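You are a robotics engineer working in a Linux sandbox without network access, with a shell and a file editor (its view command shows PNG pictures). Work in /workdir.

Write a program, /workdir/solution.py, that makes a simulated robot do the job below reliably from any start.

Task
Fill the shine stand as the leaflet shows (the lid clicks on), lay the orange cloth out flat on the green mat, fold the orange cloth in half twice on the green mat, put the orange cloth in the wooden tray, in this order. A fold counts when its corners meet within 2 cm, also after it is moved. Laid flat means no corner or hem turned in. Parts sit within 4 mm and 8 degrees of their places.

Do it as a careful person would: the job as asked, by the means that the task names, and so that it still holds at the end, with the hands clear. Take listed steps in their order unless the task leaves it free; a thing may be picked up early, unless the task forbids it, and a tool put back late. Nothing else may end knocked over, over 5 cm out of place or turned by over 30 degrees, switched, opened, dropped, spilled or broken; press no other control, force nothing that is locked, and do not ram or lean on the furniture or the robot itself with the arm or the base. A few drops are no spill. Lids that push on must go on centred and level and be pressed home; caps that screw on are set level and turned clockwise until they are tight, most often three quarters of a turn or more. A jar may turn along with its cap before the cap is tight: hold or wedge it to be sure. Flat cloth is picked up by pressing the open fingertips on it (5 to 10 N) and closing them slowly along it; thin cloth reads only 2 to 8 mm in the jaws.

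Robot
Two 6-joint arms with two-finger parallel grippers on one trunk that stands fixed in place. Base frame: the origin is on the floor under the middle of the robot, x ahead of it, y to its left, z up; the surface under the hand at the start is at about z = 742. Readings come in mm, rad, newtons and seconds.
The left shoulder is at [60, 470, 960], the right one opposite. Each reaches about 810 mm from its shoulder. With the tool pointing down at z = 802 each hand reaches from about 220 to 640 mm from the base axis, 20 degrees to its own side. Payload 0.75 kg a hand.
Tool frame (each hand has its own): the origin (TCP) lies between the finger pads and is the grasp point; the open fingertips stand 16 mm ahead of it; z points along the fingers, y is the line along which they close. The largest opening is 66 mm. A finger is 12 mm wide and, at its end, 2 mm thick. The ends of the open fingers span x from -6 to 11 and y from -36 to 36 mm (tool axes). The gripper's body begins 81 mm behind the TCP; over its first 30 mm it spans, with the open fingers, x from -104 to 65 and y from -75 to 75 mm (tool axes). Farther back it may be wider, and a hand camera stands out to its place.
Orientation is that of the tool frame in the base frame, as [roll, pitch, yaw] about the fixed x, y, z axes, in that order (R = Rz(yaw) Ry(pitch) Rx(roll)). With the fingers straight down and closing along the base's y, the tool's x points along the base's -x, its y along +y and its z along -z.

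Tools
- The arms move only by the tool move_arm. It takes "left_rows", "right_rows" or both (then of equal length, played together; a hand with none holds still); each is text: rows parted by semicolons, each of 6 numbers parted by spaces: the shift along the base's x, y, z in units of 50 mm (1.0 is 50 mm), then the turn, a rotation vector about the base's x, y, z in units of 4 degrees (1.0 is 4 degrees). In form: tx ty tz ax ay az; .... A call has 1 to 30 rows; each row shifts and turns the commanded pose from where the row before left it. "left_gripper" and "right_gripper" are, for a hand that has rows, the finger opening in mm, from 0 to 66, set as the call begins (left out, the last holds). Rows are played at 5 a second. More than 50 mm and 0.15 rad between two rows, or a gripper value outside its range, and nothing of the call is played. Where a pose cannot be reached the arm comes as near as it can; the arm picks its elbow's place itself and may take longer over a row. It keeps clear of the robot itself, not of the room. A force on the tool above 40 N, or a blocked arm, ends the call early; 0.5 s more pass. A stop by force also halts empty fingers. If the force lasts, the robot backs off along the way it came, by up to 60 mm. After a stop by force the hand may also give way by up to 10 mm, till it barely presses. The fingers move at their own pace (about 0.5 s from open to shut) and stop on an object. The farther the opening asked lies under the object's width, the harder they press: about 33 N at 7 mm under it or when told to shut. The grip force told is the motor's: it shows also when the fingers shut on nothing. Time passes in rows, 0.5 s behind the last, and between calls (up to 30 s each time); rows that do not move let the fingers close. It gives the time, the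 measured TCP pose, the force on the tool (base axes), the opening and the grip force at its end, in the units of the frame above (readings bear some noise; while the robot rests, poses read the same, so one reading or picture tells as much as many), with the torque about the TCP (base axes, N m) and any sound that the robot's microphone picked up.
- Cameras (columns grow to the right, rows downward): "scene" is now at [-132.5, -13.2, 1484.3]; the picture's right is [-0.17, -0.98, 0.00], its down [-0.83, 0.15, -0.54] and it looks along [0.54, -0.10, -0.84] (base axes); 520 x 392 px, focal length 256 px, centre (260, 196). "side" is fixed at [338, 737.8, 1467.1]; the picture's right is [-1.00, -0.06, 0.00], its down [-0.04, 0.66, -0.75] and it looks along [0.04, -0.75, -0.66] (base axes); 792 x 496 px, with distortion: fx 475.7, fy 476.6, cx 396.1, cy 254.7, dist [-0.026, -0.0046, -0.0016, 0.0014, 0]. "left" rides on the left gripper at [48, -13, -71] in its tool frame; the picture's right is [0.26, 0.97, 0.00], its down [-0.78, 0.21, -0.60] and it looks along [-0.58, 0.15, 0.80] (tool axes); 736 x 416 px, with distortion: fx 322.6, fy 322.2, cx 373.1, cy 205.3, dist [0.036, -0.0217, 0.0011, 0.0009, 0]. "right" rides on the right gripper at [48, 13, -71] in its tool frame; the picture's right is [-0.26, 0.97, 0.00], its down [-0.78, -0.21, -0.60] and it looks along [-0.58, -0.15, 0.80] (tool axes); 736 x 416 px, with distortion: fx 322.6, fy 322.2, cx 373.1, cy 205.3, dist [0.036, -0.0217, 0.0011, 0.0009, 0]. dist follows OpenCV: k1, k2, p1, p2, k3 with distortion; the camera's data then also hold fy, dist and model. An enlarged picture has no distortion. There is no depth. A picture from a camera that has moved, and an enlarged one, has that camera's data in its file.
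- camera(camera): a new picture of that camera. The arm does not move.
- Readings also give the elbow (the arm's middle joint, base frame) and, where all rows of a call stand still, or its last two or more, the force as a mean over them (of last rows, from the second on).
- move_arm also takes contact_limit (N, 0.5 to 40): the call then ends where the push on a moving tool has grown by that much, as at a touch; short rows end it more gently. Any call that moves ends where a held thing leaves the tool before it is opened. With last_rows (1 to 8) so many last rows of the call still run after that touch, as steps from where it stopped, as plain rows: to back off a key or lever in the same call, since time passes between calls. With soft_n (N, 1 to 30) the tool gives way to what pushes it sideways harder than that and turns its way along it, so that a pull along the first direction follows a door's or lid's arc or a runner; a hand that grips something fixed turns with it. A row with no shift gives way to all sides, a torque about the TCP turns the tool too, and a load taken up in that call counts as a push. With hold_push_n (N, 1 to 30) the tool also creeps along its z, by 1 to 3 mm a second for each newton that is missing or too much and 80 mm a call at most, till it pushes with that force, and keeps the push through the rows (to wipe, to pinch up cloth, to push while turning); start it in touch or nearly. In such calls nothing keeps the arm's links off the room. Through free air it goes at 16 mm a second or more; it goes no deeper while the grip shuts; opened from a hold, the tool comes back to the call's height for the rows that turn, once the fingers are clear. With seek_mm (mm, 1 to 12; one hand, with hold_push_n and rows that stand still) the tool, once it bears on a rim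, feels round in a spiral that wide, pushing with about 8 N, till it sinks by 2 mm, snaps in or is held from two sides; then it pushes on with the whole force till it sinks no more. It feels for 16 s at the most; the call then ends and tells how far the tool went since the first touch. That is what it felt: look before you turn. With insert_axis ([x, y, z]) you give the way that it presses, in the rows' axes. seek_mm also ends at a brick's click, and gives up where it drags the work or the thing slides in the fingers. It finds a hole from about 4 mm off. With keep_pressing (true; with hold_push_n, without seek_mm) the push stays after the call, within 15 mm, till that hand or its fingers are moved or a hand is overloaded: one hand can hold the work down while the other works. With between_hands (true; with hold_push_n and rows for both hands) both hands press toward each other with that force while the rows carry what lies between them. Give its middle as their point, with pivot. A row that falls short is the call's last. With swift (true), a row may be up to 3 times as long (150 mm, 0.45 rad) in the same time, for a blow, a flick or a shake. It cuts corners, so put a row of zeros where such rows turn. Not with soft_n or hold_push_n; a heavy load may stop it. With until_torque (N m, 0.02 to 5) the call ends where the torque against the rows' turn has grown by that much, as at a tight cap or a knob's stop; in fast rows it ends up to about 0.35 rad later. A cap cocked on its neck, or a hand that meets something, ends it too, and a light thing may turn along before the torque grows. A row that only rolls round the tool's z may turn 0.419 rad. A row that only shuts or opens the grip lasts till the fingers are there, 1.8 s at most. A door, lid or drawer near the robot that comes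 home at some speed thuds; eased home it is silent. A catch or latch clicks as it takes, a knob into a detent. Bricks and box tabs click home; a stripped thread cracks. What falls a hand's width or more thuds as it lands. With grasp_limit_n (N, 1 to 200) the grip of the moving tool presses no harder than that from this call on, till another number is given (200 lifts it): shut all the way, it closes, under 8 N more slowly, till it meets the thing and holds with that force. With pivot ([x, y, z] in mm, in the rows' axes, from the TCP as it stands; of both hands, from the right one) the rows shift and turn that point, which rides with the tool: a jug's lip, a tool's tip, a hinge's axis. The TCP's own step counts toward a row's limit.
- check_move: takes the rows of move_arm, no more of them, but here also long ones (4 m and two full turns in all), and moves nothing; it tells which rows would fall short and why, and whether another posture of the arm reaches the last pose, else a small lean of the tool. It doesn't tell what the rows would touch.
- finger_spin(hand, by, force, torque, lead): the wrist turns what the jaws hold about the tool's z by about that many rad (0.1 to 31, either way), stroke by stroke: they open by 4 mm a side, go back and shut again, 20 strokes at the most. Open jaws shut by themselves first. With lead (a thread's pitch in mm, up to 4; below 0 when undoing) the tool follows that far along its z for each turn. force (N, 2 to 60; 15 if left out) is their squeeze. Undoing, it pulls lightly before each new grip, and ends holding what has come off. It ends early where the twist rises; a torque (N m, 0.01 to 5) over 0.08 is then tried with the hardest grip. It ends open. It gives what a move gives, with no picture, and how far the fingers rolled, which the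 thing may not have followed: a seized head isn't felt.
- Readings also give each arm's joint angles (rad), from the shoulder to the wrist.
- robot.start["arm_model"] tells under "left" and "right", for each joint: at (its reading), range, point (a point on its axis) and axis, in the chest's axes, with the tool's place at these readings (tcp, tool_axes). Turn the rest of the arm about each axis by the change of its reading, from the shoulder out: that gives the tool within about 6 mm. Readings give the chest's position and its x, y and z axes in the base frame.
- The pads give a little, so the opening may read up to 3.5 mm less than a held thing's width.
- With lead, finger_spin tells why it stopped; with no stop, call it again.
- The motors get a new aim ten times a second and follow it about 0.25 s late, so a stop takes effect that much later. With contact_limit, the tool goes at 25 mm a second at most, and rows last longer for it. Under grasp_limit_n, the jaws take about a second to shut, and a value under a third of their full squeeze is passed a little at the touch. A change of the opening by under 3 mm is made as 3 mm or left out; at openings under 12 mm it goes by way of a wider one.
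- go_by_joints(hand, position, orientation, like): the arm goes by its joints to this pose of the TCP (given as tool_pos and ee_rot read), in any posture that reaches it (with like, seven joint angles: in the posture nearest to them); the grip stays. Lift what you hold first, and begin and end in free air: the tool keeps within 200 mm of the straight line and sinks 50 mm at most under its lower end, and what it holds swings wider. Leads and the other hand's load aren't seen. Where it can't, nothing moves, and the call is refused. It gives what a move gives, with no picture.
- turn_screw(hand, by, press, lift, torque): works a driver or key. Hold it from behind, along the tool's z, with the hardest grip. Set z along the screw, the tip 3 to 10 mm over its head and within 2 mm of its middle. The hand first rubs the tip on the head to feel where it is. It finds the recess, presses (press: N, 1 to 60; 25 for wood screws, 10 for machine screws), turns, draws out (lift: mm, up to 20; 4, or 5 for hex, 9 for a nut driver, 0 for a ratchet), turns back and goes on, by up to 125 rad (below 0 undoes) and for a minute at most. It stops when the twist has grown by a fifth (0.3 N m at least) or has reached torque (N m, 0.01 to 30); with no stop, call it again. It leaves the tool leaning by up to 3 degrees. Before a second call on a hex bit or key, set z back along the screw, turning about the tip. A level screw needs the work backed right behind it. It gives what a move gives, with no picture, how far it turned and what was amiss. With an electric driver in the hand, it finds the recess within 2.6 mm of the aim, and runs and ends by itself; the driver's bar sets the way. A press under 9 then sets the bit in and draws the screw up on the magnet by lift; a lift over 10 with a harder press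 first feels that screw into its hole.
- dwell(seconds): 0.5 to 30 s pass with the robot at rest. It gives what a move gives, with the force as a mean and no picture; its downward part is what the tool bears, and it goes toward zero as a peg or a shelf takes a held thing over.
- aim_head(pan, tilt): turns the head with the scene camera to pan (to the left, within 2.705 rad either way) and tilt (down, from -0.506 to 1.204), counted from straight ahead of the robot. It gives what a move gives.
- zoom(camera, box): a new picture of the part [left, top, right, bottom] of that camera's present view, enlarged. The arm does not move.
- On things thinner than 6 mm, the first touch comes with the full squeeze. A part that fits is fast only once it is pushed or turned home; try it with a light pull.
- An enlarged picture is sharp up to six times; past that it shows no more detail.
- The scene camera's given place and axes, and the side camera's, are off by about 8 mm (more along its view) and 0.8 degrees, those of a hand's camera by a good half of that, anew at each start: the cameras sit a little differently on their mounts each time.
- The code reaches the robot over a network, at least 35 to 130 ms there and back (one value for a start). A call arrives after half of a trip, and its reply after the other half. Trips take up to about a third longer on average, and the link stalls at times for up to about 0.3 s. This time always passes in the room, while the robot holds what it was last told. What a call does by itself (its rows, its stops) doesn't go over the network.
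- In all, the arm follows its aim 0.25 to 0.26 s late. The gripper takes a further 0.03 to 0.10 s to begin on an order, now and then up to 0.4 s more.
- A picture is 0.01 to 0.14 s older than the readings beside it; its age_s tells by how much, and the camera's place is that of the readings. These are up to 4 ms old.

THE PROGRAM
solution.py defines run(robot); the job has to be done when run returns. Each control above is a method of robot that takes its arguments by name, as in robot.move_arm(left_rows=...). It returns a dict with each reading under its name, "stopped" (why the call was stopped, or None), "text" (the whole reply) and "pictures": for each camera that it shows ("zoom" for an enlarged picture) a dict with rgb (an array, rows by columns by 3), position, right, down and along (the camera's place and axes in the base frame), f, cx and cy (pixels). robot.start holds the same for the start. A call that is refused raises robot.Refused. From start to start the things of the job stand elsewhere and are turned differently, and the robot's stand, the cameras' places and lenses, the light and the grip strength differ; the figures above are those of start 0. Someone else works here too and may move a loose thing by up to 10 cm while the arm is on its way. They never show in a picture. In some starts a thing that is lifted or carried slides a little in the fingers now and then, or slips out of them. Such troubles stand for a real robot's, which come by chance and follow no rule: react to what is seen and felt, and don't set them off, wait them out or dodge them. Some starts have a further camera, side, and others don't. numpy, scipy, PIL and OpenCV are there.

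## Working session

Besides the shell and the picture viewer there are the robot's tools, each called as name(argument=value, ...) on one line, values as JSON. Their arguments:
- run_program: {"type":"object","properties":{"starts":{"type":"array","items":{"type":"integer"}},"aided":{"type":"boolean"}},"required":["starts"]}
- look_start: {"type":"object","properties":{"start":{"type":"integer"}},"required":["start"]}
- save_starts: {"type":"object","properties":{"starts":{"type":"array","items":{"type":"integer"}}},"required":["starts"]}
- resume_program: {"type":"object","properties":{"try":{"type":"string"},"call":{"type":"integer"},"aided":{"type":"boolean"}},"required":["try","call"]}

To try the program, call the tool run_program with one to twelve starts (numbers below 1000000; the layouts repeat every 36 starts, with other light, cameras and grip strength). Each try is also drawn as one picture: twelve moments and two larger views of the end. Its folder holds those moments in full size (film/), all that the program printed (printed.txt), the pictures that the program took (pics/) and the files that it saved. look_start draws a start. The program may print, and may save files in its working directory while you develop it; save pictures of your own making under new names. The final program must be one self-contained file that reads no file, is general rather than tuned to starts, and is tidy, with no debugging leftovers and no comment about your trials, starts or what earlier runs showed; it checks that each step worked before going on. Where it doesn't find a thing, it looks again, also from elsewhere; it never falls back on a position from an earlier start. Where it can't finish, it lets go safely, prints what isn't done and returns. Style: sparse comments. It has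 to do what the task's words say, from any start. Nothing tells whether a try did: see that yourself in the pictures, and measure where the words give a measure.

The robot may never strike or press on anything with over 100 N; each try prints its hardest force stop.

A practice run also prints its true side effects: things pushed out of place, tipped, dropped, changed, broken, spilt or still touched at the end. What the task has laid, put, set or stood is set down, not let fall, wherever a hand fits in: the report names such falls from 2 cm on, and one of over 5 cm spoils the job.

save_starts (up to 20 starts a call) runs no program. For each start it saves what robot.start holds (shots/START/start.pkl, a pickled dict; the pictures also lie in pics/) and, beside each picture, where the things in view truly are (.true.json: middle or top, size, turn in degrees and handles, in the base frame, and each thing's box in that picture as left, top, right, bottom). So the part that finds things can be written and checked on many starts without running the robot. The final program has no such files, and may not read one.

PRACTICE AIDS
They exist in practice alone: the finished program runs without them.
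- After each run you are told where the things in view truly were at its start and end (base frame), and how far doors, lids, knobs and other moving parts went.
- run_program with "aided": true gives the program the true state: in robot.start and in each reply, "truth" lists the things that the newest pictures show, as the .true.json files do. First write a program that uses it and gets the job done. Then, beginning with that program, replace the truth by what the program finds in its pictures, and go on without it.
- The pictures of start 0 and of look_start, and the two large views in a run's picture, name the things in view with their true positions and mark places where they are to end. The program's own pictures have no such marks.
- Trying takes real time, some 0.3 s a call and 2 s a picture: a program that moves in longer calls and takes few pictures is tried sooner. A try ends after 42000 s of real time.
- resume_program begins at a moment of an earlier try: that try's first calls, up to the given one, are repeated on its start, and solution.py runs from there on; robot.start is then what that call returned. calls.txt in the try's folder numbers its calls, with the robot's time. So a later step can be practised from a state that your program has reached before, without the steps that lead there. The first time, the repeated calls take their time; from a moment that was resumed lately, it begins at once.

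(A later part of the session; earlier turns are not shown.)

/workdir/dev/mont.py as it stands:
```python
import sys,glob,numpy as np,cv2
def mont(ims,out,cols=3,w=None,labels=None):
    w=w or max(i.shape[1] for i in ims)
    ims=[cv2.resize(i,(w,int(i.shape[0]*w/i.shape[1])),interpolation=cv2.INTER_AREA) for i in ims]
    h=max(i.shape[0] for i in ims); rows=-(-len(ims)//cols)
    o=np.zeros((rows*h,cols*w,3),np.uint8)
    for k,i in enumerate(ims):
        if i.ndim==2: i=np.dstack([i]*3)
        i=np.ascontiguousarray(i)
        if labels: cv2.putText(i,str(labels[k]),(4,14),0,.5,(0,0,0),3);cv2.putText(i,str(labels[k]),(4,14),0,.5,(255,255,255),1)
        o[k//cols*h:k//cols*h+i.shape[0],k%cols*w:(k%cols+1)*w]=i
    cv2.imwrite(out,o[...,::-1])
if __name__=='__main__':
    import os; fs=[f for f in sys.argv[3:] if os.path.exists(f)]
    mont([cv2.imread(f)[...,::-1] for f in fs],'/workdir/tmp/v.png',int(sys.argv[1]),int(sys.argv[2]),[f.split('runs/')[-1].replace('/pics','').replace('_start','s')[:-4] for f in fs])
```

```bash
cd /workdir && cat src/core.py
```

```text
import copy
from contextlib import suppress
from itertools import product

import cv2
import numpy as np
from scipy import ndimage
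from scipy.optimize import least_squares
from scipy.spatial.transform import Rotation

# ---------------------------------------------------------------- geometry (mm, rad)

UP = np.array([0.0, 0.0, 1.0])
TOOL_DOWN = np.diag([-1.0, 1.0, -1.0])
POSE_SCALE = np.array([1, 1, 1, 0.003, 0.003, 0.003])
MAT_Z = 742.0
TABLE_Z = MAT_Z - 2


def rot(vector):
    return cv2.Rodrigues(np.asarray(vector, float))[0]


def rotvec(matrix):
    return Rotation.from_matrix(matrix).as_rotvec()


def rot_y(angle):
    c, s = np.cos(angle), np.sin(angle)
    return np.array([[c, 0, s], [0, 1, 0], [-s, 0, c]])


def rot_z(angle):
    c, s = np.cos(angle), np.sin(angle)
    return np.array([[c, -s, 0], [s, c, 0], [0, 0, 1]])


def norm(vector):
    return np.linalg.norm(vector, axis=-1)


def unit(vector):
    vector = np.asarray(vector, float)
    return vector / (norm(vector)[..., None] + 1e-12)


def wrap(angle, period=2 * np.pi):
    return (angle + period / 2) % period - period / 2


def heading(vector):
    return np.arctan2(vector[1], vector[0])


def towards(angle):
    return np.array([np.cos(angle), np.sin(angle), 0.0])


def at_height(point, z):
    return np.array([point[0], point[1], z], float)


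def meet_level(origin, rays, z):
    return origin + rays * ((z - origin[2]) / np.minimum(rays[..., 2], -0.02))[..., None]


def segment(a, b, count):
    """Points along a line, and its direction at each."""
    a, b = np.array(a, float), np.array(b, float)
    steps = (np.arange(count)[:, None] + 0.5) / count
    return a + steps * (b - a), np.tile(unit(b - a), (count, 1))


def join(curves):
    return [np.concatenate(column) for column in zip(*curves)]


def rectangle(centre, half_x, half_y, count, trim=0.0):
    signs = np.array([[1, 1, 0], [-1, 1, 0], [-1, -1, 0], [1, -1, 0]])
    corners = centre + signs * [half_x, half_y, 0]
    return join(segment(a + trim * unit(b - a), b - trim * unit(b - a), count)
                for a, b in zip(corners, np.roll(corners, -1, 0)))


def circle(centre, radius, count):
    a = np.arange(count) * 2 * np.pi / count
    return (centre + radius * np.c_[np.cos(a), np.sin(a), 0 * a],
            np.c_[-np.sin(a), np.cos(a), 0 * a])


def box_distance(points, half, radius):
    """Signed distance in the plane from a rectangle that is grown by radius."""
    out = np.abs(points[..., :2]) - half
    return norm(np.maximum(out, 0)) + np.minimum(out.max(-1), 0) - radius


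class Pose:
    def __init__(self, position, axes=None):
        self.p = np.array(position, float)
        self.R = np.eye(3) if axes is None else axes

    def __matmul__(self, other):
        return Pose(self.apply(other.p), self.R @ other.R)

    def apply(self, points):
        return np.asarray(points, float) @ self.R.T + self.p

    def local(self, points):
        return (np.asarray(points, float) - self.p) @ self.R

    def inverse(self):
        return Pose(-self.p @ self.R, self.R.T)

    def shifted(self, shift):
        return Pose(self.p + shift, self.R)

    def turned(self, angle):
        return Pose(self.p, self.R @ rot_z(angle))

    def moved(self, twist):
        return Pose(self.p + twist[:3], rot(twist[3:6]) @ self.R)

    def twist_to(self, other):
        return np.r_[other.p - self.p, rotvec(other.R @ self.R.T)]

    @property
    def yaw(self):
        return heading(self.R[:, 1]) - np.pi / 2


class Trouble(Exception):
    """A step that could not be done."""


# ---------------------------------------------------------------- pictures

class View:
    """A picture with the camera that took it."""

    def __init__(self, picture):
        self.rgb = picture["rgb"]
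        u, _, v = np.linalg.svd(np.c_[picture["right"], picture["down"], picture["along"]])
        self.pose = Pose(picture["position"], u @ v)
        self.focal = np.array([picture["f"], picture.get("fy", picture["f"])])
        self.centre = np.array([picture["cx"], picture["cy"]]) - 0.5
        self.dist = np.array(picture.get("dist", np.zeros(5)), float)
        self.size = np.array(self.rgb.shape[1::-1])
        self.hidden = np.zeros(self.rgb.shape[:2], np.uint8)

    def placed(self, pose):
        view = copy.copy(self)
        view.pose = pose
        return view

    def moved(self, twist):
        return self.placed(self.pose.moved(twist))

    def project(self, points):
        local = self.pose.local(points)
        depth = np.maximum(local[..., 2], 1e-3)
        x, y = local[..., 0] / depth, local[..., 1] / depth
        if self.dist.any():
            k1, k2, p1, p2, k3 = self.dist
            r = np.minimum(x * x + y * y, 2.2)
            gain = 1 + r * (k1 + r * (k2 + r * k3))
            a, b = np.clip(x, -2, 2), np.clip(y, -2, 2)
            x = x * gain + 2 * p1 * a * b + p2 * (r + 2 * a * a)
            y = y * gain + p1 * (r + 2 * b * b) + 2 * p2 * a * b
        return np.stack([x, y], -1) * self.focal + self.centre

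    def rays(self, pixels):
        flat = (np.asarray(pixels, float) - self.centre) / self.focal
        if self.dist.any():
            flat = cv2.undistortPoints(flat.reshape(-1, 1, 2), np.eye(3), self.dist).reshape(flat.shape)
        return np.concatenate([flat, np.ones(flat.shape[:-1] + (1,))], -1) @ self.pose.R.T

    def on_level(self, pixels, z):
        return meet_level(self.pose.p, self.rays(pixels), z)

    def inside(self, pixels, margin=0):
        return ((pixels >= margin) & (pixels <= self.size - 1 - margin)).all(-1)

    def scale(self, points):
        """Pixels to the millimetre."""
        return self.focal[0] / np.maximum(self.pose.local(points)[..., 2], 1.0)

    def across(self, points, tangents):
        """Pixels of points on a curve, and the curve's normals in the picture."""
        pixels = self.project(points)
        along = unit(self.project(points + 0.2 * tangents) - pixels)
        return pixels, np.c_[-along[:, 1], along[:, 0]]


def sample(image, pixels):
    shape = pixels.shape[:-1]
    grid = np.clip(pixels, -9999, 9999).reshape(-1, shape[-1], 2).astype(np.float32)
    values = cv2.remap(image, grid[..., 0], grid[..., 1], cv2.INTER_LINEAR, borderMode=cv2.BORDER_REPLICATE)
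    return values.reshape(shape + image.shape[2:])


def blur(image, sigma):
    return cv2.GaussianBlur(image.astype(np.float32), (0, 0), sigma)


def disc(radius):
    return cv2.getStructuringElement(cv2.MORPH_ELLIPSE, (2 * int(radius) + 1,) * 2)


def profiles(image, pixels, normals, offsets, spread=(0,)):
    """The image across a curve at each of its pixels, averaged a little along it."""
    along = np.c_[normals[:, 1], -normals[:, 0]][:, None]
    lines = pixels[:, None] + offsets[:, None] * normals[:, None]
    return np.mean([sample(image, lines + step * along) for step in spread], 0)


def peaks(scores, offsets):
    """Offset and height of the highest peak in each row."""
    best = np.clip(scores.argmax(1), 1, len(offsets) - 2)
    a, b, c = (scores[np.arange(len(scores)), best + k] for k in (-1, 0, 1))
    part = np.clip(0.5 * (a - c) / np.minimum(a - 2 * b + c, -1e-9), -1, 1)
    return offsets[best] + part * (offsets[1] - offsets[0]), np.where((b >= a) & (b >= c), b, 0)


def greenness(rgb):
    smooth = blur(rgb, 0.7) + 6
    red, green, blue = np.moveaxis(smooth, -1, 0)
    return (green - red - 2 * np.maximum(blue - 1.15 * green, 0)) / (green + red)


def largest_blob(mask):
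    count, labels, stats, _ = cv2.connectedComponentsWithStats(mask.astype(np.uint8))
    if count < 2:
        return np.zeros(mask.shape, np.uint8)
    return (labels == 1 + stats[1:, cv2.CC_STAT_AREA].argmax()).astype(np.uint8)


def outline(mask):
    contours = cv2.findContours(mask.astype(np.uint8), cv2.RETR_EXTERNAL, cv2.CHAIN_APPROX_NONE)[0]
    return max(contours, key=cv2.contourArea)[:, 0].astype(float)


def solve(residuals, start, scale, **options):
    """Robust least squares with steps sized by scale."""
    scale = np.asarray(scale, float)

    def jacobian(x):
        here = residuals(x)
        return np.array([(residuals(x + step) - here) / step.sum() for step in np.diag(scale * 0.1)]).T

    options = {"loss": "soft_l1", "max_nfev": 25, "xtol": 1e-4, "ftol": 1e-5, **options}
    return least_squares(residuals, start, jacobian, x_scale=scale, **options)


# ---------------------------------------------------------------- arms

UPPER_ARM, ELBOW_OFFSET, FOREARM, HAND = 305.85, 0.196, 300.0, 200.0
STIFFNESS = np.array([300e3, 300e3, 220e3, 100e3, 100e3, 30e3])  # N mm / rad
FINGERTIP = np.array([3.0, 0.0, 16.0])
# Calibration: joint zeros, camera shift and turn on its mount, shift of the shoulder.
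CALIBRATION_SPREAD = np.array([0.025, 0.01, 0.01, 0.05, 0.04, 0.05, 4, 4, 4, 0.008, 0.008, 0.008, 14, 14, 2.5])


class Arm:
    def __init__(self, side, start):
        self.side = side
        model = start["arm_model"][side]
        self.shoulder = np.round(np.add(model["point"][1], start["chest position"]))
        self.sense = np.sign(model["axis"][0][2])
        self.limits = np.delete(model["range"], 2, 0)
        self.calibration = np.zeros(15)
        # How far each joint's command has to lead it while it turns backward, and forward.
        self.lead = np.array([[-3, -26, -23, -4, -5, -8], [3, -4, 0, 4, 5, 8]]) / 1000
        self.drift = np.zeros(6)
        self.push = np.zeros(3)
        self.read(start)
        self.mount_as_read = self.reading.inverse() @ View(start["pictures"][side]).pose
        self.command = self.reading
        self.aim = self.pose

    def read(self, reply):
        axes = Rotation.from_euler("xyz", reply[self.side + "_ee_rot"]).as_matrix()
        self.reading = Pose(reply[self.side + "_tool_pos"], axes)
        self.cocked = reply[self.side + "_joint angles"][5] < 0  # the wrist is bent back
        self.joints = self.inverse(self.reading)
        self.opening = reply[self.side + "_opening"]
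        self.force = np.array(reply.get(self.side + "_mean force", reply[self.side + "_force"]))

    def chain(self, q):
        """Tool pose, and a point and the direction of each joint's axis."""
        waist = rot_z(self.sense * q[0])
        elbow = self.shoulder + waist @ rot_y(q[1] + ELBOW_OFFSET) @ UP * UPPER_ARM
        forearm = waist @ rot_y(q[1] + q[2]) @ rot_z(self.sense * q[3])
        wrist = elbow + forearm[:, 2] * FOREARM
        axes = forearm @ rot_y(q[4]) @ rot_z(self.sense * q[5])
        points = [self.shoulder, self.shoulder, elbow, wrist, wrist, wrist]
        directions = [self.sense * UP, waist[:, 1], waist[:, 1], self.sense * forearm[:, 2],
                      forearm[:, 1], self.sense * axes[:, 2]]
        return Pose(wrist + axes[:, 2] * HAND, axes), np.array(points), np.array(directions)

    def forward(self, q):
        return self.chain(q)[0]

    def inverse(self, pose):
        wrist = pose.p - pose.R[:, 2] * HAND - self.shoulder
        span = min(norm(wrist), UPPER_ARM + FOREARM - 0.01)
        lift = np.arccos((span ** 2 + UPPER_ARM ** 2 - FOREARM ** 2) / (2 * span * UPPER_ARM))
        bend = np.arccos((span ** 2 - UPPER_ARM ** 2 - FOREARM ** 2) / (2 * UPPER_ARM * FOREARM))
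        q0 = heading(wrist)
        q1 = np.arctan2(norm(wrist[:2]), wrist[2]) - lift - ELBOW_OFFSET
        q2 = bend + ELBOW_OFFSET
        m = (rot_z(q0) @ rot_y(q1 + q2)).T @ pose.R
        q3, q4, q5 = heading(m[:, 2]), np.arccos(np.clip(m[2, 2], -1, 1)), np.arctan2(m[2, 1], -m[2, 0])
        if self.cocked:
            q3, q4, q5 = wrap(q3 + np.pi), -q4, wrap(q5 + np.pi)
        return np.array([self.sense * q0, q1, q2, self.sense * q3, q4, self.sense * q5])

    def true_pose(self, q, calibration):
        return self.forward(q + calibration[:6]).shifted(calibration[12:])

    def mount(self, calibration):
        return self.mount_as_read.moved(calibration[6:12])

    def camera(self, q, calibration):
        return self.true_pose(q, calibration) @ self.mount(calibration)

    @property
    def pose(self):
        return self.true_pose(self.joints, self.calibration)

    def joints_for(self, pose):
        return self.inverse(pose.shifted(-self.calibration[12:])) - self.calibration[:6]

    def reaches(self, pose, margin=12.0):
        wrist = pose.p - pose.R[:, 2] * HAND - self.calibration[12:]
        return norm(wrist - self.shoulder) < UPPER_ARM + FOREARM - margin

    def overreach(self, wrists, ways):
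        """By about how many mm the wrist's places, with the tool along ways, lie beyond easy reach."""
        wrists = wrists - self.shoulder - self.calibration[12:]
        span, out = norm(wrists), unit(wrists * [1, 1, 0])
        lift = np.arccos(np.minimum(span / (UPPER_ARM + FOREARM), 1))
        pitch = np.arccos(wrists[..., 2] / span)
        forearm = out * np.sin(pitch + lift)[..., None] + UP * np.cos(pitch + lift)[..., None]
        bend = np.arccos(np.clip((forearm * ways).sum(-1), -1, 1))
        return np.max([0 * span, span - UPPER_ARM - FOREARM + 17, 200 * (0.2 - bend),
                       150 * (pitch - lift - ELBOW_OFFSET - self.calibration[1] - self.limits[1, 1] + 0.04)], 0)

    def can_take(self, pose):
        q = self.joints_for(pose)
        return (self.reaches(pose) and q[4] > 0.25
                and (q > self.limits[:, 0] + 0.08).all() and (q < self.limits[:, 1] - 0.08).all())

    def outward(self, point):
        return heading(np.asarray(point) - self.shoulder)

    def tool(self, point, yaw, lean=0.0):
        """The tool at point, turned by yaw, its fingers leaning away from the shoulder."""
        out = self.outward(point)
        return Pose(point, rot_z(out) @ rot_y(-lean) @ rot_z(yaw - out) @ TOOL_DOWN)

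    @property
    def home(self):
        return self.tool(self.shoulder + [230, 0, 70], 0.0)

    def eased(self, pose, margin=14.0):
        """The pose, leaning further where the arm would not reach it."""
        lean = rot(0.03 * np.cross(towards(self.outward(pose.p)), UP))
        for _ in range(50):
            if not self.reaches(pose, margin):
                pose = Pose(pose.p, lean @ pose.R)
        return pose

    def unwound(self, pose):
        """The pose, rolled back where the last joint would come to its end."""
        roll = self.joints[5] + wrap(self.joints_for(pose)[5] - self.joints[5])
        excess = roll - np.clip(roll, *(self.limits[5] + [0.07, -0.07]))
        return pose.turned(-self.sense * excess)

    def easy_tool(self, point, yaw, lean=0.0):
        return self.eased(self.tool(point, yaw, lean), 25)

    def straightened(self, pose, bend):
        """The pose, swung about the fingertips till the wrist is bent by just that much."""
        tip = pose.apply(FINGERTIP)
        line, long = tip - self.shoulder - self.calibration[12:], FOREARM + HAND + FINGERTIP[2]
        steeper = np.arccos((norm(line) ** 2 + long ** 2 - UPPER_ARM ** 2) / (2 * norm(line) * long))
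        way = rot((steeper + bend * FOREARM / long) * unit(np.cross(UP, line))) @ unit(line)
        axes = rot(unit(np.cross(pose.R[:, 2], way)) * np.arccos(pose.R[:, 2] @ way)) @ pose.R
        return Pose(tip - axes @ FINGERTIP, axes)

    def give(self, pose):
        """How far each joint yields to a force at the tool."""
        _, points, directions = self.chain(self.joints_for(pose))
        return np.cross(directions, pose.p - points) / STIFFNESS[:, None]

    def straining(self, pose, force):
        """The pose to aim at so as to push with force while held at pose."""
        return self.true_pose(self.joints_for(pose) + self.give(pose) @ force, self.calibration)

    def row(self, pose, push):
        """The next row, allowing for the sag, friction and give of the joints."""
        q, levers = self.joints_for(pose), self.give(pose)
        change = q - self.joints_for(self.aim) + levers @ (push - self.push)
        self.drift = np.clip(self.drift + change / 0.0015, -1, 1)
        backward, forward = self.lead[0] - [0, 0.02 * (np.sin(q[1]) - 0.2), 0, 0, 0, 0], self.lead[1]
        lead = backward + (forward - backward) * (self.drift + 1) / 2
        twist = self.command.twist_to(self.forward(q + lead + levers @ push))
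        twist /= max(1, norm(twist[:3]) / 49.5, norm(twist[3:]) / 0.148)
        self.command, self.aim, self.push = self.command.moved(twist), pose, push
        return " ".join("%.5f" % v for v in np.r_[twist[:3] / 50, np.degrees(twist[3:]) / 4])

    def learn(self):
        """Adapts the leads to what a move in free air fell short by."""
        miss = np.clip(self.joints_for(self.aim) - self.joints, -0.008, 0.008)
        self.lead += 0.45 * miss * np.array([self.drift < -0.7, self.drift > 0.7])

    def aim_anew(self):
        """Lets the next move begin where the tool really is."""
        self.aim, self.drift = self.pose, np.zeros(6)

    def restart(self, command):
        self.aim_anew()
        self.command, self.push = command, np.zeros(3)

    def line(self, start, goal, count):
        """Poses along a straight line; the tool turns the way that the wrist allows."""
        def split(pose):
            swing = np.cross(-UP, pose.R[:, 2])
            swing = unit(swing) * np.arccos(np.clip(-pose.R[2, 2], -1, 1))
            out = self.outward(pose.p)
            return np.r_[pose.p, swing, out + wrap(Pose(pose.p, rot(-swing) @ pose.R).yaw - out)]

        a, b = split(start), split(goal)
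        if abs(wrap(b[6] - a[6])) < 1:
            b[6] = a[6] + wrap(b[6] - a[6])
        count = max(count, int(np.ceil(norm((b - a)[3:]) / 0.125)))
        return [Pose(v[:3], rot(v[3:6]) @ rot_z(v[6]) @ TOOL_DOWN) for v in np.linspace(a, b, count + 1)[1:]]


class Rig:
    """The robot, in a frame in which the mat lies level."""

    def __init__(self, robot):
        self.robot = robot
        self.left, self.right = self.arms = [Arm(side, robot.start) for side in ("left", "right")]
        self.head, self.obstacles = None, []
        self.reply = robot.start
        self.snaps = 0

    def take(self, reply):
        self.reply = reply
        self.snaps += any(line.startswith("heard") and ("snap" in line or "click" in line)
                          for line in reply["text"].splitlines())
        for arm in self.arms:
            arm.read(reply)
        return reply

    def play(self, paths, grip=None, push=None, free=True, **options):
        """Plays equally long lists of poses; each hand's push (N) goes over to push on the way."""
        count = len(next(iter(paths.values())))
        pushes = {arm: np.linspace(arm.push, np.zeros(3) if push is None else push, count + 1)[1:] for arm in paths}
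        for first in range(0, count, 30):
            call = dict(options)
            for arm, poses in paths.items():
                rows = map(arm.row, poses[first:first + 30], pushes[arm][first:first + 30])
                call[arm.side + "_rows"] = ";".join(rows)
                if grip is not None:
                    call[arm.side + "_gripper"] = float(grip[arm] if isinstance(grip, dict) else grip)
            reply = self.take(self.robot.move_arm(**call))
            if reply["stopped"] or "out of reach" in reply["text"]:
                for arm in paths:
                    self.jump(arm, arm.pose.shifted(2 * UP), arm.cocked)
                return False
        if free and push is None:
            for arm in paths:
                arm.learn()
        return True

    def move(self, routes, step=40.0, rows=1, rest=0, **options):
        """Moves each hand through its list of poses in straight lines, step mm a row."""
        paths = {arm: [arm.aim] for arm in routes}
        for goals in zip(*routes.values()):
            legs = [(arm, paths[arm][-1], goal) for arm, goal in zip(routes, goals)]
            count = max(len(arm.line(a, b, max(rows, int(np.ceil(norm(b.p - a.p) / step))))) for arm, a, b in legs)
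            for arm, a, b in legs:
                paths[arm] += arm.line(a, b, count)
        return self.play({arm: path[1:] + path[-1:] * rest for arm, path in paths.items()}, **options)

    def settle(self, goals, tolerance=1.0, tries=4):
        """Corrects the hands in free air until they are at their goals."""
        for _ in range(tries):
            off = [arm for arm, goal in goals.items()
                   if norm(arm.pose.twist_to(goal) * [1, 1, 0.5, 50, 50, 20]) > tolerance]
            if not off:
                break
            for arm in off:
                arm.aim_anew()
            self.move({arm: [goals[arm]] for arm in off}, step=10, rest=1)

    def jump(self, arm, pose, cocked=False):
        """An absolute move, after which the commanded pose is known."""
        arm.cocked = cocked
        q = arm.joints_for(pose) + arm.lead.mean(0)
        command = arm.forward(q)
        try:
            done = not self.take(self.robot.go_by_joints(
                hand=arm.side, position=command.p.tolist(), like=np.insert(q, 2, 0).tolist(),
                orientation=Rotation.from_matrix(command.R).as_euler("xyz").tolist()))["stopped"]
        except self.robot.Refused:
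            done = False
            arm.read(self.reply)
        arm.restart(command if done else arm.reading)
        return done

    def jump_near(self, arm, pose, cocked=False):
        shifts = [0, 0, 0], [0, -30, 40], [30, -60, 80], [-40, 0, 100]
        return any(self.jump(arm, pose.shifted(shift), cocked) for shift in shifts)

    def park(self, *arms):
        for arm in arms or self.arms:
            if arm.cocked or abs(arm.joints[3] + arm.joints[5]) > 2.8:
                self.jump_near(arm, arm.home)
        self.move({arm: [arm.home] for arm in arms or self.arms})

    def head_view(self, point, radius):
        """An enlarged picture from the head that reaches radius mm to each side of point."""
        size = self.head.size
        half = np.minimum(radius * self.head.scale(point) * size / size[0], size / 2)
        centre = np.clip(self.head.project(point), half, size - half)
        box = [float(v) for v in np.r_[centre - half, centre + half]]
        return View(self.robot.zoom(camera="scene", box=box)["pictures"]["zoom"]).placed(self.head.pose)
```

```bash
cd /workdir && cat src/devlib.py && sed -n 1,400p src/things.py | head -330; ls runs/123_start935 runs/123_start935/pics | head -80
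```

```text
import os,pickle,time,sys
from core import *
np.set_printoptions(precision=1,suppress=True,linewidth=190)
class Proxy:
    "records every call, for offline work"
    def __init__(s,robot): s._r=robot; s.start=robot.start; s.Refused=robot.Refused; s.calls=[]; s.truth={t['name']:t for t in robot.start.get('truth',[])}
    def __getattr__(s,n):
        f=getattr(s._r,n)
        def g(**k):
            try: r=f(**k)
            except s.Refused as e: log('REFUSED',len(s.calls),n,e); raise
            s.calls.append((n,k,r))
            if r.get('pictures'): s.truth.update({t['name']:t for t in r.get('truth',[])})
            if r['stopped']: log('STOPPED',len(s.calls),r['stopped'])
            if not r.get('pictures'):
                for l in r['text'].split('\n'):
                    if not l.startswith(('t:','left_','right_','left joints','right joints','chest','head pan','stops so far')) and l.strip() and l!=r['stopped']: log('TEXT',len(s.calls),l[:200])
            return r
        return g
_f=None
def log(*a,**k):
    global _f
    if _f is None: _f=open('log.txt','w')
    print(*a,file=_f,flush=True,**k)
def save_state(rig,name,**extra):
    r=rig.robot; rig.robot=None
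    pickle.dump((rig,extra),open(name+'.pkl','wb')); rig.robot=r; log('state',name,'at call',len(r.calls))
def load_state(robot,path):
    rig,extra=pickle.load(open(path,'rb')); rig.robot=robot; rig.snaps=0; return rig,extra
def cloth_truth(rig,mat,tag=''):
    v=rig.head_view(mat.p-[25,0,0],310); t=rig.robot.truth['orange cloth']; c=np.array(t['own_corners'])
    log(tag,len(rig.robot.calls),'cloth',(c-at_height(mat.p,0)).astype(int).tolist(),t['lies_open'],t['top_z'],'sides',norm(c-np.roll(c,-1,0)))
    return c
def peek(rig,p,r=150):
    if 'side' not in SIDE: return
    v=SIDE['side']; c=v.project(p); h=r*v.scale(p)*np.array([1,.63])
    rig.robot.zoom(camera='side',box=[float(x) for x in np.r_[c-h,c+h]])
SIDE={}
def side_init(rig):
    try: SIDE['side']=View(rig.robot.camera(camera='side')['pictures']['side'])
    except Exception as e: log('no side',e)
S6=[1,1,1,57,57,57]
def st(rig,tag,*arms):
    log(tag,len(rig.robot.calls),*['%s %.1f %.1f %.1f F%d %d %d o%.1f'%(a.side[0],*a.aim.twist_to(a.pose)[:3],*a.force.round(),a.opening) for a in arms or rig.arms])
def begin(robot):
    from calib import find_mat,calibrate_hands
    robot=Proxy(robot); rig=Rig(robot); path='/workdir/cache/%d.pkl'%start_no()
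    if os.path.exists(path):
        old,ex=pickle.load(open(path,'rb')); mat,tm=ex['mat'],ex['true_mat']; rig.head=old.head
        for a,b in zip(rig.arms,old.arms): a.calibration=b.calibration; a.lead=b.lead
        for arm in rig.arms: rig.jump(arm,arm.home)
        rig.take(robot.aim_head(pan=-0.06,tilt=0.88)); rig.take(robot.dwell(seconds=.5))
        from calib import fit_grid
        rig.head=rig.head.placed(fit_grid(rig.head_view(mat.p-[25,0,0],310),mat,(8,4,2))[0].pose)
    else:
        for arm in rig.arms: rig.jump(arm,arm.home)
        mat=find_mat(rig); tm=np.array(robot.truth['green mat']['top'])
        calibrate_hands(rig,mat); rig.park(); save_state(rig,'cal',mat=mat,true_mat=tm)
    from calib import recentre
    mat=recentre(rig,mat); side_init(rig); TM.append(tm)
    return rig,mat
TM=[]
def resume(robot,path):
    rig,ex=load_state(Proxy(robot),'/workdir/runs/'+path+'.pkl'); TM.append(ex['true_mat']); side_init(rig); return rig,ex['mat']
def checkpoint(rig,mat,name): save_state(rig,name,mat=mat,true_mat=TM[0])
def start_no(): return int(os.getcwd().split('start')[-1].split('_')[0])
def ctruth(rig,tag=''):
    t=rig.robot.truth.get('orange cloth')
    if not t or not TM: return
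    c=np.array(t['own_corners'])-TM[0]
    log(tag,len(rig.robot.calls),'TRUE',c.astype(int).tolist(),t['lies_open'],t['top_z'],'sides',norm(c-np.roll(c,-1,0)))
    return c
NAMES={'wax tin':'small wax tin','tin lid':'blue tin lid','bottle':'white lotion bottle','dauber':'dauber','brush':'red shine brush'}
def ptruth(rig,mat,kind,pose):
    t=rig.robot.truth.get(NAMES[kind.name])
    if not t or not TM: return ''
    return 'TRUE %.1f %.1f %.1f t%d'%(*(mat.apply(np.array(t['centre'])-TM[0])-pose.apply([0,0,kind.height/2])),t['tilt'])
KEPT=[]
def keep(name,*a):
    KEPT.append(name); pickle.dump(a,open('k%02d %s.pkl'%(len(KEPT),name),'wb'))

_play=Rig.play
def _checked(self,paths,**k):
    from clear import hand_points,Solid
    from scipy.spatial import cKDTree
    P=hand_points(40); B=Solid(Pose([-120,0,0]),(300,700),0,870); n=len(next(iter(paths.values()))); gap=body=stand=999
    for i in list(range(0,n,2))+[n-1]:
        a,b=[(paths[x][i] if x in paths else x.aim).apply(P) for x in self.arms]
        gap=min(gap,cKDTree(a).query(b[::2],distance_upper_bound=60)[0].min()); body=min(body,B.distance(a).min(),B.distance(b).min())
        if VS or self.obstacles: stand=min(stand,*[S.distance(np.r_[a,b]).min() for S in VS or self.obstacles])
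    for a,ps in paths.items():
        q4=min(abs(a.joints_for(p)[4]) for p in ps); sp=max(norm(p.p-p.R[:,2]*HAND-a.shoulder-a.calibration[12:]) for p in ps)
        if q4<.2 or sp>598: log('TEXT sing',len(self.robot.calls),a.side,'q4 %.2f span %.0f'%(q4,sp),[(f.function,f.lineno) for f in __import__('inspect').stack() if f.function not in('go','carry','move','_checked','settle')][:2])
    if gap<1 or body<0 or stand<20: log('TEXT close',len(self.robot.calls),'gap %.0f body %.0f stand %.0f'%(gap,body,stand))
    return _play(self,paths,**k)
Rig.play=_checked
def spread(c,n):
    if c is None: return ''
    d=c[:,None]-c[None]
    if n==1: d=np.array([c[3]-c[0],c[2]-c[1]])
    return 'xy %.0f 3d %.0f'%(norm(d[...,:2]).max(),norm(d).max())+(' %s'%d.astype(int).tolist() if n==1 else '')
def snap(rig,name,point,radius):
    v=rig.head_view(point,radius); cv2.imwrite('v_%s.png'%name,v.rgb[...,::-1]); return v
def sidesnap(rig,name,p,r):
    if 'side' not in SIDE: return
    v=SIDE['side']; c=v.project(p); h=r*v.scale(p)*np.array([1,.63])
    cv2.imwrite('v_%s.png'%name,rig.robot.zoom(camera='side',box=[float(x) for x in np.r_[c-h,c+h]])['pictures']['zoom']['rgb'][...,::-1])

def true_corners(f): return f.mat.apply(np.array(f.rig.robot.truth['orange cloth']['own_corners'])-TM[0])
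def I(v): return str(np.round(v).astype(int).tolist()).replace(' ','')
def note(f,name,shape,F,pts=()):
    cv2.imwrite('v_%s.png'%name,shape.view.rgb[...,::-1]); c=true_corners(f); keep(name,shape.view,f.mat,F,c)
    log('NOTE',name,'FL,FR,NR,NL',I(F.local(c)),'seen',I(F.local(pts)[:,:2]) if len(pts) else '')

VS=[]
def virtual_stand(mat):
    from things import BOTTLE_POCKET,BUSH,TIN_POCKET,SLOT
    from clear import Solid,post
    S=mat@Pose([25.5,325,0])
    VS[:]=[Solid(S,(65,90),0,758),post(S.apply([*BOTTLE_POCKET,0]),16,818),post(S.apply([*BUSH,0]),13,854),post(S.apply([*TIN_POCKET,0]),27,782),Solid(S@Pose([*SLOT,0]),(17,55),0,780)]
def again(f,step,s):
    from cloth import Mishap
    for k in range(3):
        try: return step(s)
        except Mishap as e:
            log('TROUBLE',step.__name__,e)
            if 'pinch' not in str(e) and 'moved' not in str(e): raise
            f.rig.move({a:[a.aim.shifted(-UP*15*(a.opening<15))] for a in f.rig.arms},step=10)
            f.rig.move({a:[a.aim.shifted(UP*110)] for a in f.rig.arms},grip=40,step=15); f.rig.park(); s=f.see()
    raise Trouble('gave up')

def away(rig):
    "fewer things in view at the end"
    rig.robot.aim_head(pan=-2.6,tilt=-.4)
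    if min(a.opening for a in rig.arms)>15: rig.move({a:[a.tool(a.shoulder+[420,0,330],0,1.5)] for a in rig.arms})
Arm.cocked=False; Rig.obstacles=[]

def report(f,step,s):
    name=dict(spread='flat0',flatten='flat',fold_once='fold1',fold_again='fold2',stow='tray').get(step,step); c=true_corners(f)
    note(f,name,s,f.place if name=='fold2' else f.mat)
    if 'flat' in name: log('RESULT flat',f.rig.robot.truth['orange cloth']['lies_open'],I(norm(c-np.roll(c,-1,0))))
    if name=='fold1': log('RESULT f1',spread(c,1))
    if name=='fold2': log('RESULT f2',spread(c,2),I(f.place.local(c)))
    if name=='pat': log('RESULT pat',spread(c,2))
    if name=='face': log('RESULT face',spread(c,2))
    if name=='tray': log('RESULT stow',spread(c,2),I(f.mat.local(c)))
    else: checkpoint(f.rig,f.mat,name)
from core import *
from calib import *

# ---------------------------------------------------------------- rigid things

# Weights on the logarithms of red, green and blue that tell a piece from what is round it.
DARK, LIGHT, BLUE, YELLOW, RED = np.array([[-0.2, -0.3, -0.3], [0, 0.2, 0.7], [-0.6, 0, 0.6], [0.4, 0.3, -0.7],
                                           [0.8, -1.1, 0.3]])
ANY_EDGE = np.zeros(3)


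def lathe(*rings, at=(0, 0)):
    """Points on circles, each given as (radius, height)."""
    return np.concatenate([circle(at_height(at, z), radius, 48)[0] for radius, z in rings])


def slab(half_x, half_y, low, high, rounding=0.0, at=(0, 0)):
    ball = lathe(*[(np.cos(a), np.sin(a)) for a in np.linspace(-1.5, 1.5, 9)])[::3] if rounding else np.zeros((1, 3))
    corners = [(at[0] + x * (half_x - rounding), at[1] + y * (half_y - rounding), z)
               for x in (-1, 1) for y in (-1, 1) for z in (low + rounding, high - rounding)]
    return np.concatenate([corner + rounding * ball for corner in corners])


def log_colours(rgb):
    return np.log(blur(rgb, 0.7) + 8)


def silhouette(view, pose, pieces):
    """Points, pixels, outward normals and tints along the outlines of convex pieces, the top one first."""
    found, hulls = [], []
    for points, tint in pieces if pose.local(view.pose.p)[2] > 0 else pieces[::-1]:
        pixels = view.project(pose.apply(points)).astype(np.float32)
        ring = cv2.convexHull(pixels, clockwise=True, returnPoints=False)[:, 0]
        ring = np.r_[ring, ring[0]]
        run = np.r_[0, np.cumsum(norm(np.diff(points[ring], axis=0)))]
        stops = np.linspace(0, run[-1], int(np.clip(run[-1] / 3, 16, 90)), endpoint=False) + 0.1
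        spots, ahead = (np.stack([np.interp(stops + shift, run, column) for column in points[ring].T], -1)
                        for shift in (0, 0.2))
        at, normals = view.across(pose.apply(spots), (ahead - spots) @ pose.R.T)
        keep = view.inside(at, 3) & (sample(view.hidden, at[None])[0] == 0)
        for hull in hulls:
            keep &= [cv2.pointPolygonTest(hull, (float(x), float(y)), True) < -1 for x, y in at]
        hulls.append(pixels[ring])
        found.append((spots[keep], at[keep], normals[keep], np.tile(tint, (keep.sum(), 1))))
    return join(found)


def match_edges(view, colours, pose, pieces, reach):
    """Finds the pieces' outlines within reach mm; also tells how many points were sought."""
    points, pixels, normals, tints = silhouette(view, pose, pieces)
    if len(points) == 0:
        return (points, pixels, normals), 0
    span = np.ceil(max(reach * view.scale(pose.apply(points)).mean(), 2))
    offsets = np.arange(-span, span + 0.1, 0.5)
    changes = -np.gradient(profiles(colours, pixels, normals, offsets, (-1, 0, 1)), axis=1)
    unsigned = 0.55 * np.minimum(norm(changes), 0.1 + 0.1 * norm(changes))
    slopes = np.where(tints.any(1)[:, None], (changes * tints[:, None]).sum(2), unsigned)
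    shift, height = peaks(slopes * (1 - 0.5 * (offsets / span) ** 2), offsets)
    keep = height > 0.018
    return (points[keep], (pixels + shift[:, None] * normals)[keep], normals[keep]), len(points)


def fit_pose(views, pieces, pose, spread, reaches=(6, 3, 1.5, 0.8), pivot=Pose([0, 0, 0])):
    """The pose that fits the pictures best, and the share of the outline that is seen there.

    spread tells how far the pose may shift along, and turn about, the axes of pivot, a frame on the thing."""
    colours = [log_colours(view.rgb) for view in views]
    free = np.diag(np.array(spread, float))[np.flatnonzero(spread)]
    x, support = np.zeros(len(free)), 0.0

    def place(x):
        return pose @ pivot @ Pose([0, 0, 0]).moved(x @ free) @ pivot.inverse()

    def errors(x):
        moved = place(x)
        return np.concatenate([misfit(view, moved.apply(points), pixels, normals)
                               for view, (points, pixels, normals) in zip(views, matches)])

    for reach in reaches:
        matches, sought = zip(*[match_edges(*pair, place(x), pieces, reach) for pair in zip(views, colours)])
        if len(errors(x)) < 14:
            return pose, 0.0
        slack = max(0.5, reach * views[0].scale(pose.apply(pivot.p)) / 4)
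        x = solve(lambda x: np.r_[errors(x), x * 0.5], x, np.full(len(x), 0.1), loss="cauchy", f_scale=slack).x
        support = (np.abs(errors(x)) < 2 * slack).sum() / max(sum(sought), 30)
    return place(x), support


def level_grid(centre, half, z):
    return np.stack(np.mgrid[-half[0]:half[0]:2.0, -half[1]:half[1]:2.0, 0:1], -1)[:, :, 0] + at_height(centre, z)


def shades(view):
    """Red over green, green over blue and brightness, each against the table's wood."""
    logs = log_colours(view.rgb)
    image = np.dstack([logs[..., :2] - logs[..., 1:], logs[..., 1]])
    wood = (np.abs(image[..., :2] - [0.16, 0.4]) < [0.14, 0.2]).all(2) & (view.hidden == 0)
    return image - np.float32(np.median(image[wood], 0) if wood.mean() > 0.05 else [0.15, 0.35, 4.9])


class Patch:
    """A level cut through a thing, and its shade with the leeway of that."""

    def __init__(self, z, half, radius, shade, leeway):
        self.z, self.half, self.radius, self.shade, self.leeway = z, half, radius, shade, leeway

    def scores(self, view, image, grid, yaws):
        pixels = view.project(grid + self.z * UP)
        like = np.exp(-0.5 * norm((image - self.shade) / self.leeway) ** 2) * (view.hidden == 0)
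        plan = sample(like, pixels) * view.inside(pixels)
        size = int(norm(self.half) + self.radius + 10) // 2
        window = 2.0 * np.stack(np.mgrid[-size:size + 1, -size:size + 1], -1)
        scores = []
        for yaw in yaws:
            distance = box_distance(window @ rot_z(yaw)[:2, :2], self.half, self.radius)
            inside, border = distance < 0, (distance > 3) & (distance < 10)
            scores.append(cv2.filter2D(plan, -1, inside / inside.sum() - 0.7 * border / border.sum()))
        return np.maximum(scores, 0)


class Kind:
    """What a thing looks like; its own frame lies in the middle of its foot."""

    def __init__(self, name, half, radius, height, pieces, patches, period=0, enough=0.55, body=None):
        self.name, self.half, self.radius, self.height = name, np.array(half, float), radius, height
        self.pieces, self.patches, self.period, self.enough = pieces, patches, np.radians(period), enough
        self.body = body or pieces  # the pieces that it is known by from any side

    def refine(self, views, pose):
        reaches = (24, 12, 6, 3, 1.5, 0.8)[0 if self.half.min() > 100 else 2:]
        return fit_pose(views, self.pieces, pose, [6, 6, 0, 0, 0, 0.08 if self.period else 0], reaches)

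    def search(self, view, centre, half, foot=TABLE_Z):
        """The likeliest pose of the thing, standing within half of centre, and its support."""
        grid = level_grid(centre, half, foot)
        yaws = np.radians(np.arange(0, 180, 6)) if self.period else [0.0]
        image = shades(view)
        scores = np.prod([patch.scores(view, image, grid, yaws) for patch in self.patches], 0)
        scores **= 1 / len(self.patches)
        top = scores.max(0)
        cells = np.argwhere((top == ndimage.maximum_filter(top, 11)) & (top > max(0.15, 0.5 * top.max())))
        fits = [self.refine([view], Pose(grid[i, j], rot_z(yaws[scores[:, i, j].argmax()] + turn)))
                for i, j in sorted(cells, key=lambda cell: -top[tuple(cell)])[:4]
                for turn in np.arange(0, max(self.period - 0.1, 0.1), np.pi / 2)]
        return max(fits, key=lambda fit: fit[1], default=(None, 0.0))


TIN = Kind("wax tin", (0, 0), 26, 29,
           [(lathe((23.05, 29)), DARK)],
           [Patch(29, (0, 0), 22, (0.07, -0.18, -0.8), (0.08, 0.07, 0.35))], enough=0.62,
           body=[(lathe((23.05, 29)), DARK), (lathe((25, 29), (25, 21), (26, 21), (26, 0)), ANY_EDGE)])
LID = Kind("tin lid", (0, 0), 27, 10,
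           [(lathe((18.5, 10)), BLUE), (lathe((21.3, 10)), YELLOW), (lathe((27, 9), (27, 5)), BLUE)],
           [Patch(9, (0, 0), 26, (-0.56, -0.92, -0.6), (0.2, 0.2, 0.35))],
           body=[(lathe((18.5, 10)), BLUE), (lathe((21.3, 10)), YELLOW), (lathe((27, 9), (27, 0)), BLUE),
                 (lathe((24.8, 0)), DARK)])
BRUSH = Kind("brush", (52, 14), 3, 30,
             [(slab(54.7, 16.75, 12.5, 30.2, 4), RED)],
             [Patch(24, (51, 13), 3, (0.56, -0.18, -0.65), (0.2, 0.14, 0.5))], period=180,
             body=[(slab(54.7, 16.75, 14, 30.2, 4), RED), (slab(50.3, 12.4, 1, 14), DARK - 0.3 * RED)])
BOTTLE = Kind("bottle", (0, 0), 16, 70,
              [(lathe((9.6, 69.7), (9.6, 56.3)), DARK), (lathe((9.6, 56.3), (16, 48.3), (16, 31)), LIGHT),
               (lathe((16, 31), (16, 22.5)), DARK), (lathe((16, 22.5), (16, 0)), BLUE)],
              [Patch(64, (0, 0), 10, (-0.14, -0.32, -1.1), (0.1, 0.12, 0.6)),
               Patch(28, (0, 0), 13, (-0.13, -0.27, 0.3), (0.08, 0.1, 0.35))])
DAUBER = Kind("dauber", (0, 0), 13, 106,
              [(lathe((12.8, 104.3), (11, 88.3)), DARK), (lathe((11.4, 88.3), (11.4, 80)), YELLOW),
               (lathe((5.5, 80), (5.5, 2), (4, 0)), YELLOW)],
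              [Patch(98, (0, 0), 13, (-0.02, -0.22, -0.9), (0.08, 0.09, 0.55)),
               Patch(12, (18, 18), 1, (-0.33, -0.42, -0.5), (0.12, 0.12, 0.5))], enough=0.48,
              body=[(lathe((12.8, 104.3), (11, 88.3)), DARK), (lathe((11.4, 88.3), (11.4, 80)), ANY_EDGE),
                    (lathe((5.5, 80), (5.5, 2), (4, 0)), ANY_EDGE)])

STAND_TOP, BUSH_TOP = 18.0, 38.0
TIN_POCKET, BOTTLE_POCKET, SLOT, BUSH = (-24.4, 50.1), (-24.4, -45.0), (35.6, 25.0), (35.5, -66.3)
STAND = Kind("shine stand", (65, 90), 0, STAND_TOP,
             [(lathe((5.6, BUSH_TOP), at=BUSH), DARK), (lathe((12, BUSH_TOP), (12, STAND_TOP), at=BUSH), YELLOW),
              (lathe((26.9, STAND_TOP), at=TIN_POCKET), DARK), (lathe((16.8, STAND_TOP), at=BOTTLE_POCKET), DARK),
              (slab(15.1, 52.1, STAND_TOP, STAND_TOP, at=SLOT), DARK)]
             + [(lathe((3.6, STAND_TOP), (2.5, STAND_TOP + 1), at=(56.3 * x, 81.2 * y)), BLUE)
                for x in (-1, 1) for y in (-1, 1)] + [(slab(65, 90, 0, STAND_TOP), YELLOW)],
             [Patch(14, (65, 90), 0, (0.12, 0.16, 0), (0.06, 0.08, 0.5))], period=360)
TRAY = Kind("wooden tray", (128, 114), 0, 26,
            [(slab(127, 113, 0, 25.5, 2), 0.5 * DARK + RED)],
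            [Patch(16, (128, 114), 0, (0.2, 0, -0.6), (0.1, 0.12, 0.45))], period=180)


def bare(view):
    """Where a picture shows the table, the stand or the mat."""
    red, yellow, light = np.moveaxis(shades(view), -1, 0)
    return ((yellow > -0.1) & (red - yellow < 0.3) & (light > -0.6)) | ((yellow > -0.5) & (red < -0.4))


def changed_spots(before, after, grid):
    """The points of the largest patch of grid that looks different in two pictures from one place."""
    colours, seen = [], True
    for view in before, after:
        pixels = view.project(grid)
        colours.append(np.log(sample(blur(view.rgb, 1.2), pixels) + 30))
        seen = seen & view.inside(pixels) & (sample(view.hidden, pixels) == 0)
    change = colours[1] - colours[0]
    change -= np.median(change[seen], 0)
    changed = np.uint8(seen & (change.std(2) + 0.05 * norm(change) > 0.037))
    return grid[largest_blob(cv2.morphologyEx(changed, cv2.MORPH_CLOSE, disc(2))) > 0]


def find_plate(view, centre, half):
    """The blue plate of the next job, as a pose and half sides; None if it is not in view."""
    grid = level_grid(centre, half, TABLE_Z + 6)
    pixels = view.project(grid)
    blue = (norm((sample(shades(view), pixels)[..., :2] - [-0.45, -0.66])) < 0.17) & view.inside(pixels)
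    blue = cv2.morphologyEx(blue.astype(np.uint8), cv2.MORPH_OPEN, disc(2))
    if blue.sum() < 1500:
        return None
    middle, size, angle = cv2.minAreaRect(grid[largest_blob(blue) > 0][:, :2].astype(np.float32))
    return Pose(at_height(middle, TABLE_Z), rot_z(np.radians(angle))), np.array(size) / 2
runs/123_start935:
calls.txt
film
film.png
pics
printed.txt
solution.py

runs/123_start935/pics:
000_left.json
000_left.png
000_right.json
000_right.png
000_scene.json
000_scene.png
000_side.json
000_side.png
006_scene.json
006_scene.png
007_zoom.json
007_zoom.png
009_left.json
009_left.png
010_right.json
010_right.png
013_left.json
013_left.png
014_right.json
014_right.png
016_left.json
016_left.png
017_right.json
017_right.png
020_left.json
020_left.png
021_right.json
021_right.png
023_left.json
023_left.png
024_right.json
024_right.png
027_left.json
027_left.png
028_right.json
028_right.png
030_left.json
030_left.png
031_right.json
031_right.png
034_zoom.json
034_zoom.png
035_zoom.json
035_zoom.png
037_left.json
037_left.png
040_left.json
040_left.png
042_zoom.json
042_zoom.png
045_left.json
045_left.png
053_left.json
053_left.png
054_zoom.json
054_zoom.png
066_left.json
066_left.png
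069_zoom.json
069_zoom.png
070_zoom.json
070_zoom.png
073_left.json
073_left.png
081_left.json
081_left.png
082_zoom.json
082_zoom.png
105_left.json
105_left.png
108_zoom.json
```

```bash
cd /workdir && ls runs/123_start935/pics/*.png | tail -15; python3 dev/mont.py 2 800 runs/123_start935/pics/081_left.png runs/123_start935/pics/082_zoom.png runs/123_start935/pics/105_left.png runs/123_start935/pics/108_zoom.png
```

```text
runs/123_start935/pics/054_zoom.png
runs/123_start935/pics/066_left.png
runs/123_start935/pics/069_zoom.png
runs/123_start935/pics/070_zoom.png
runs/123_start935/pics/073_left.png
runs/123_start935/pics/081_left.png
runs/123_start935/pics/082_zoom.png
runs/123_start935/pics/105_left.png
runs/123_start935/pics/108_zoom.png
runs/123_start935/pics/110_left.png
runs/123_start935/pics/113_left.png
runs/123_start935/pics/117_left.png
runs/123_start935/pics/119_zoom.png
runs/123_start935/pics/121_left.png
runs/123_start935/pics/124_left.png
```

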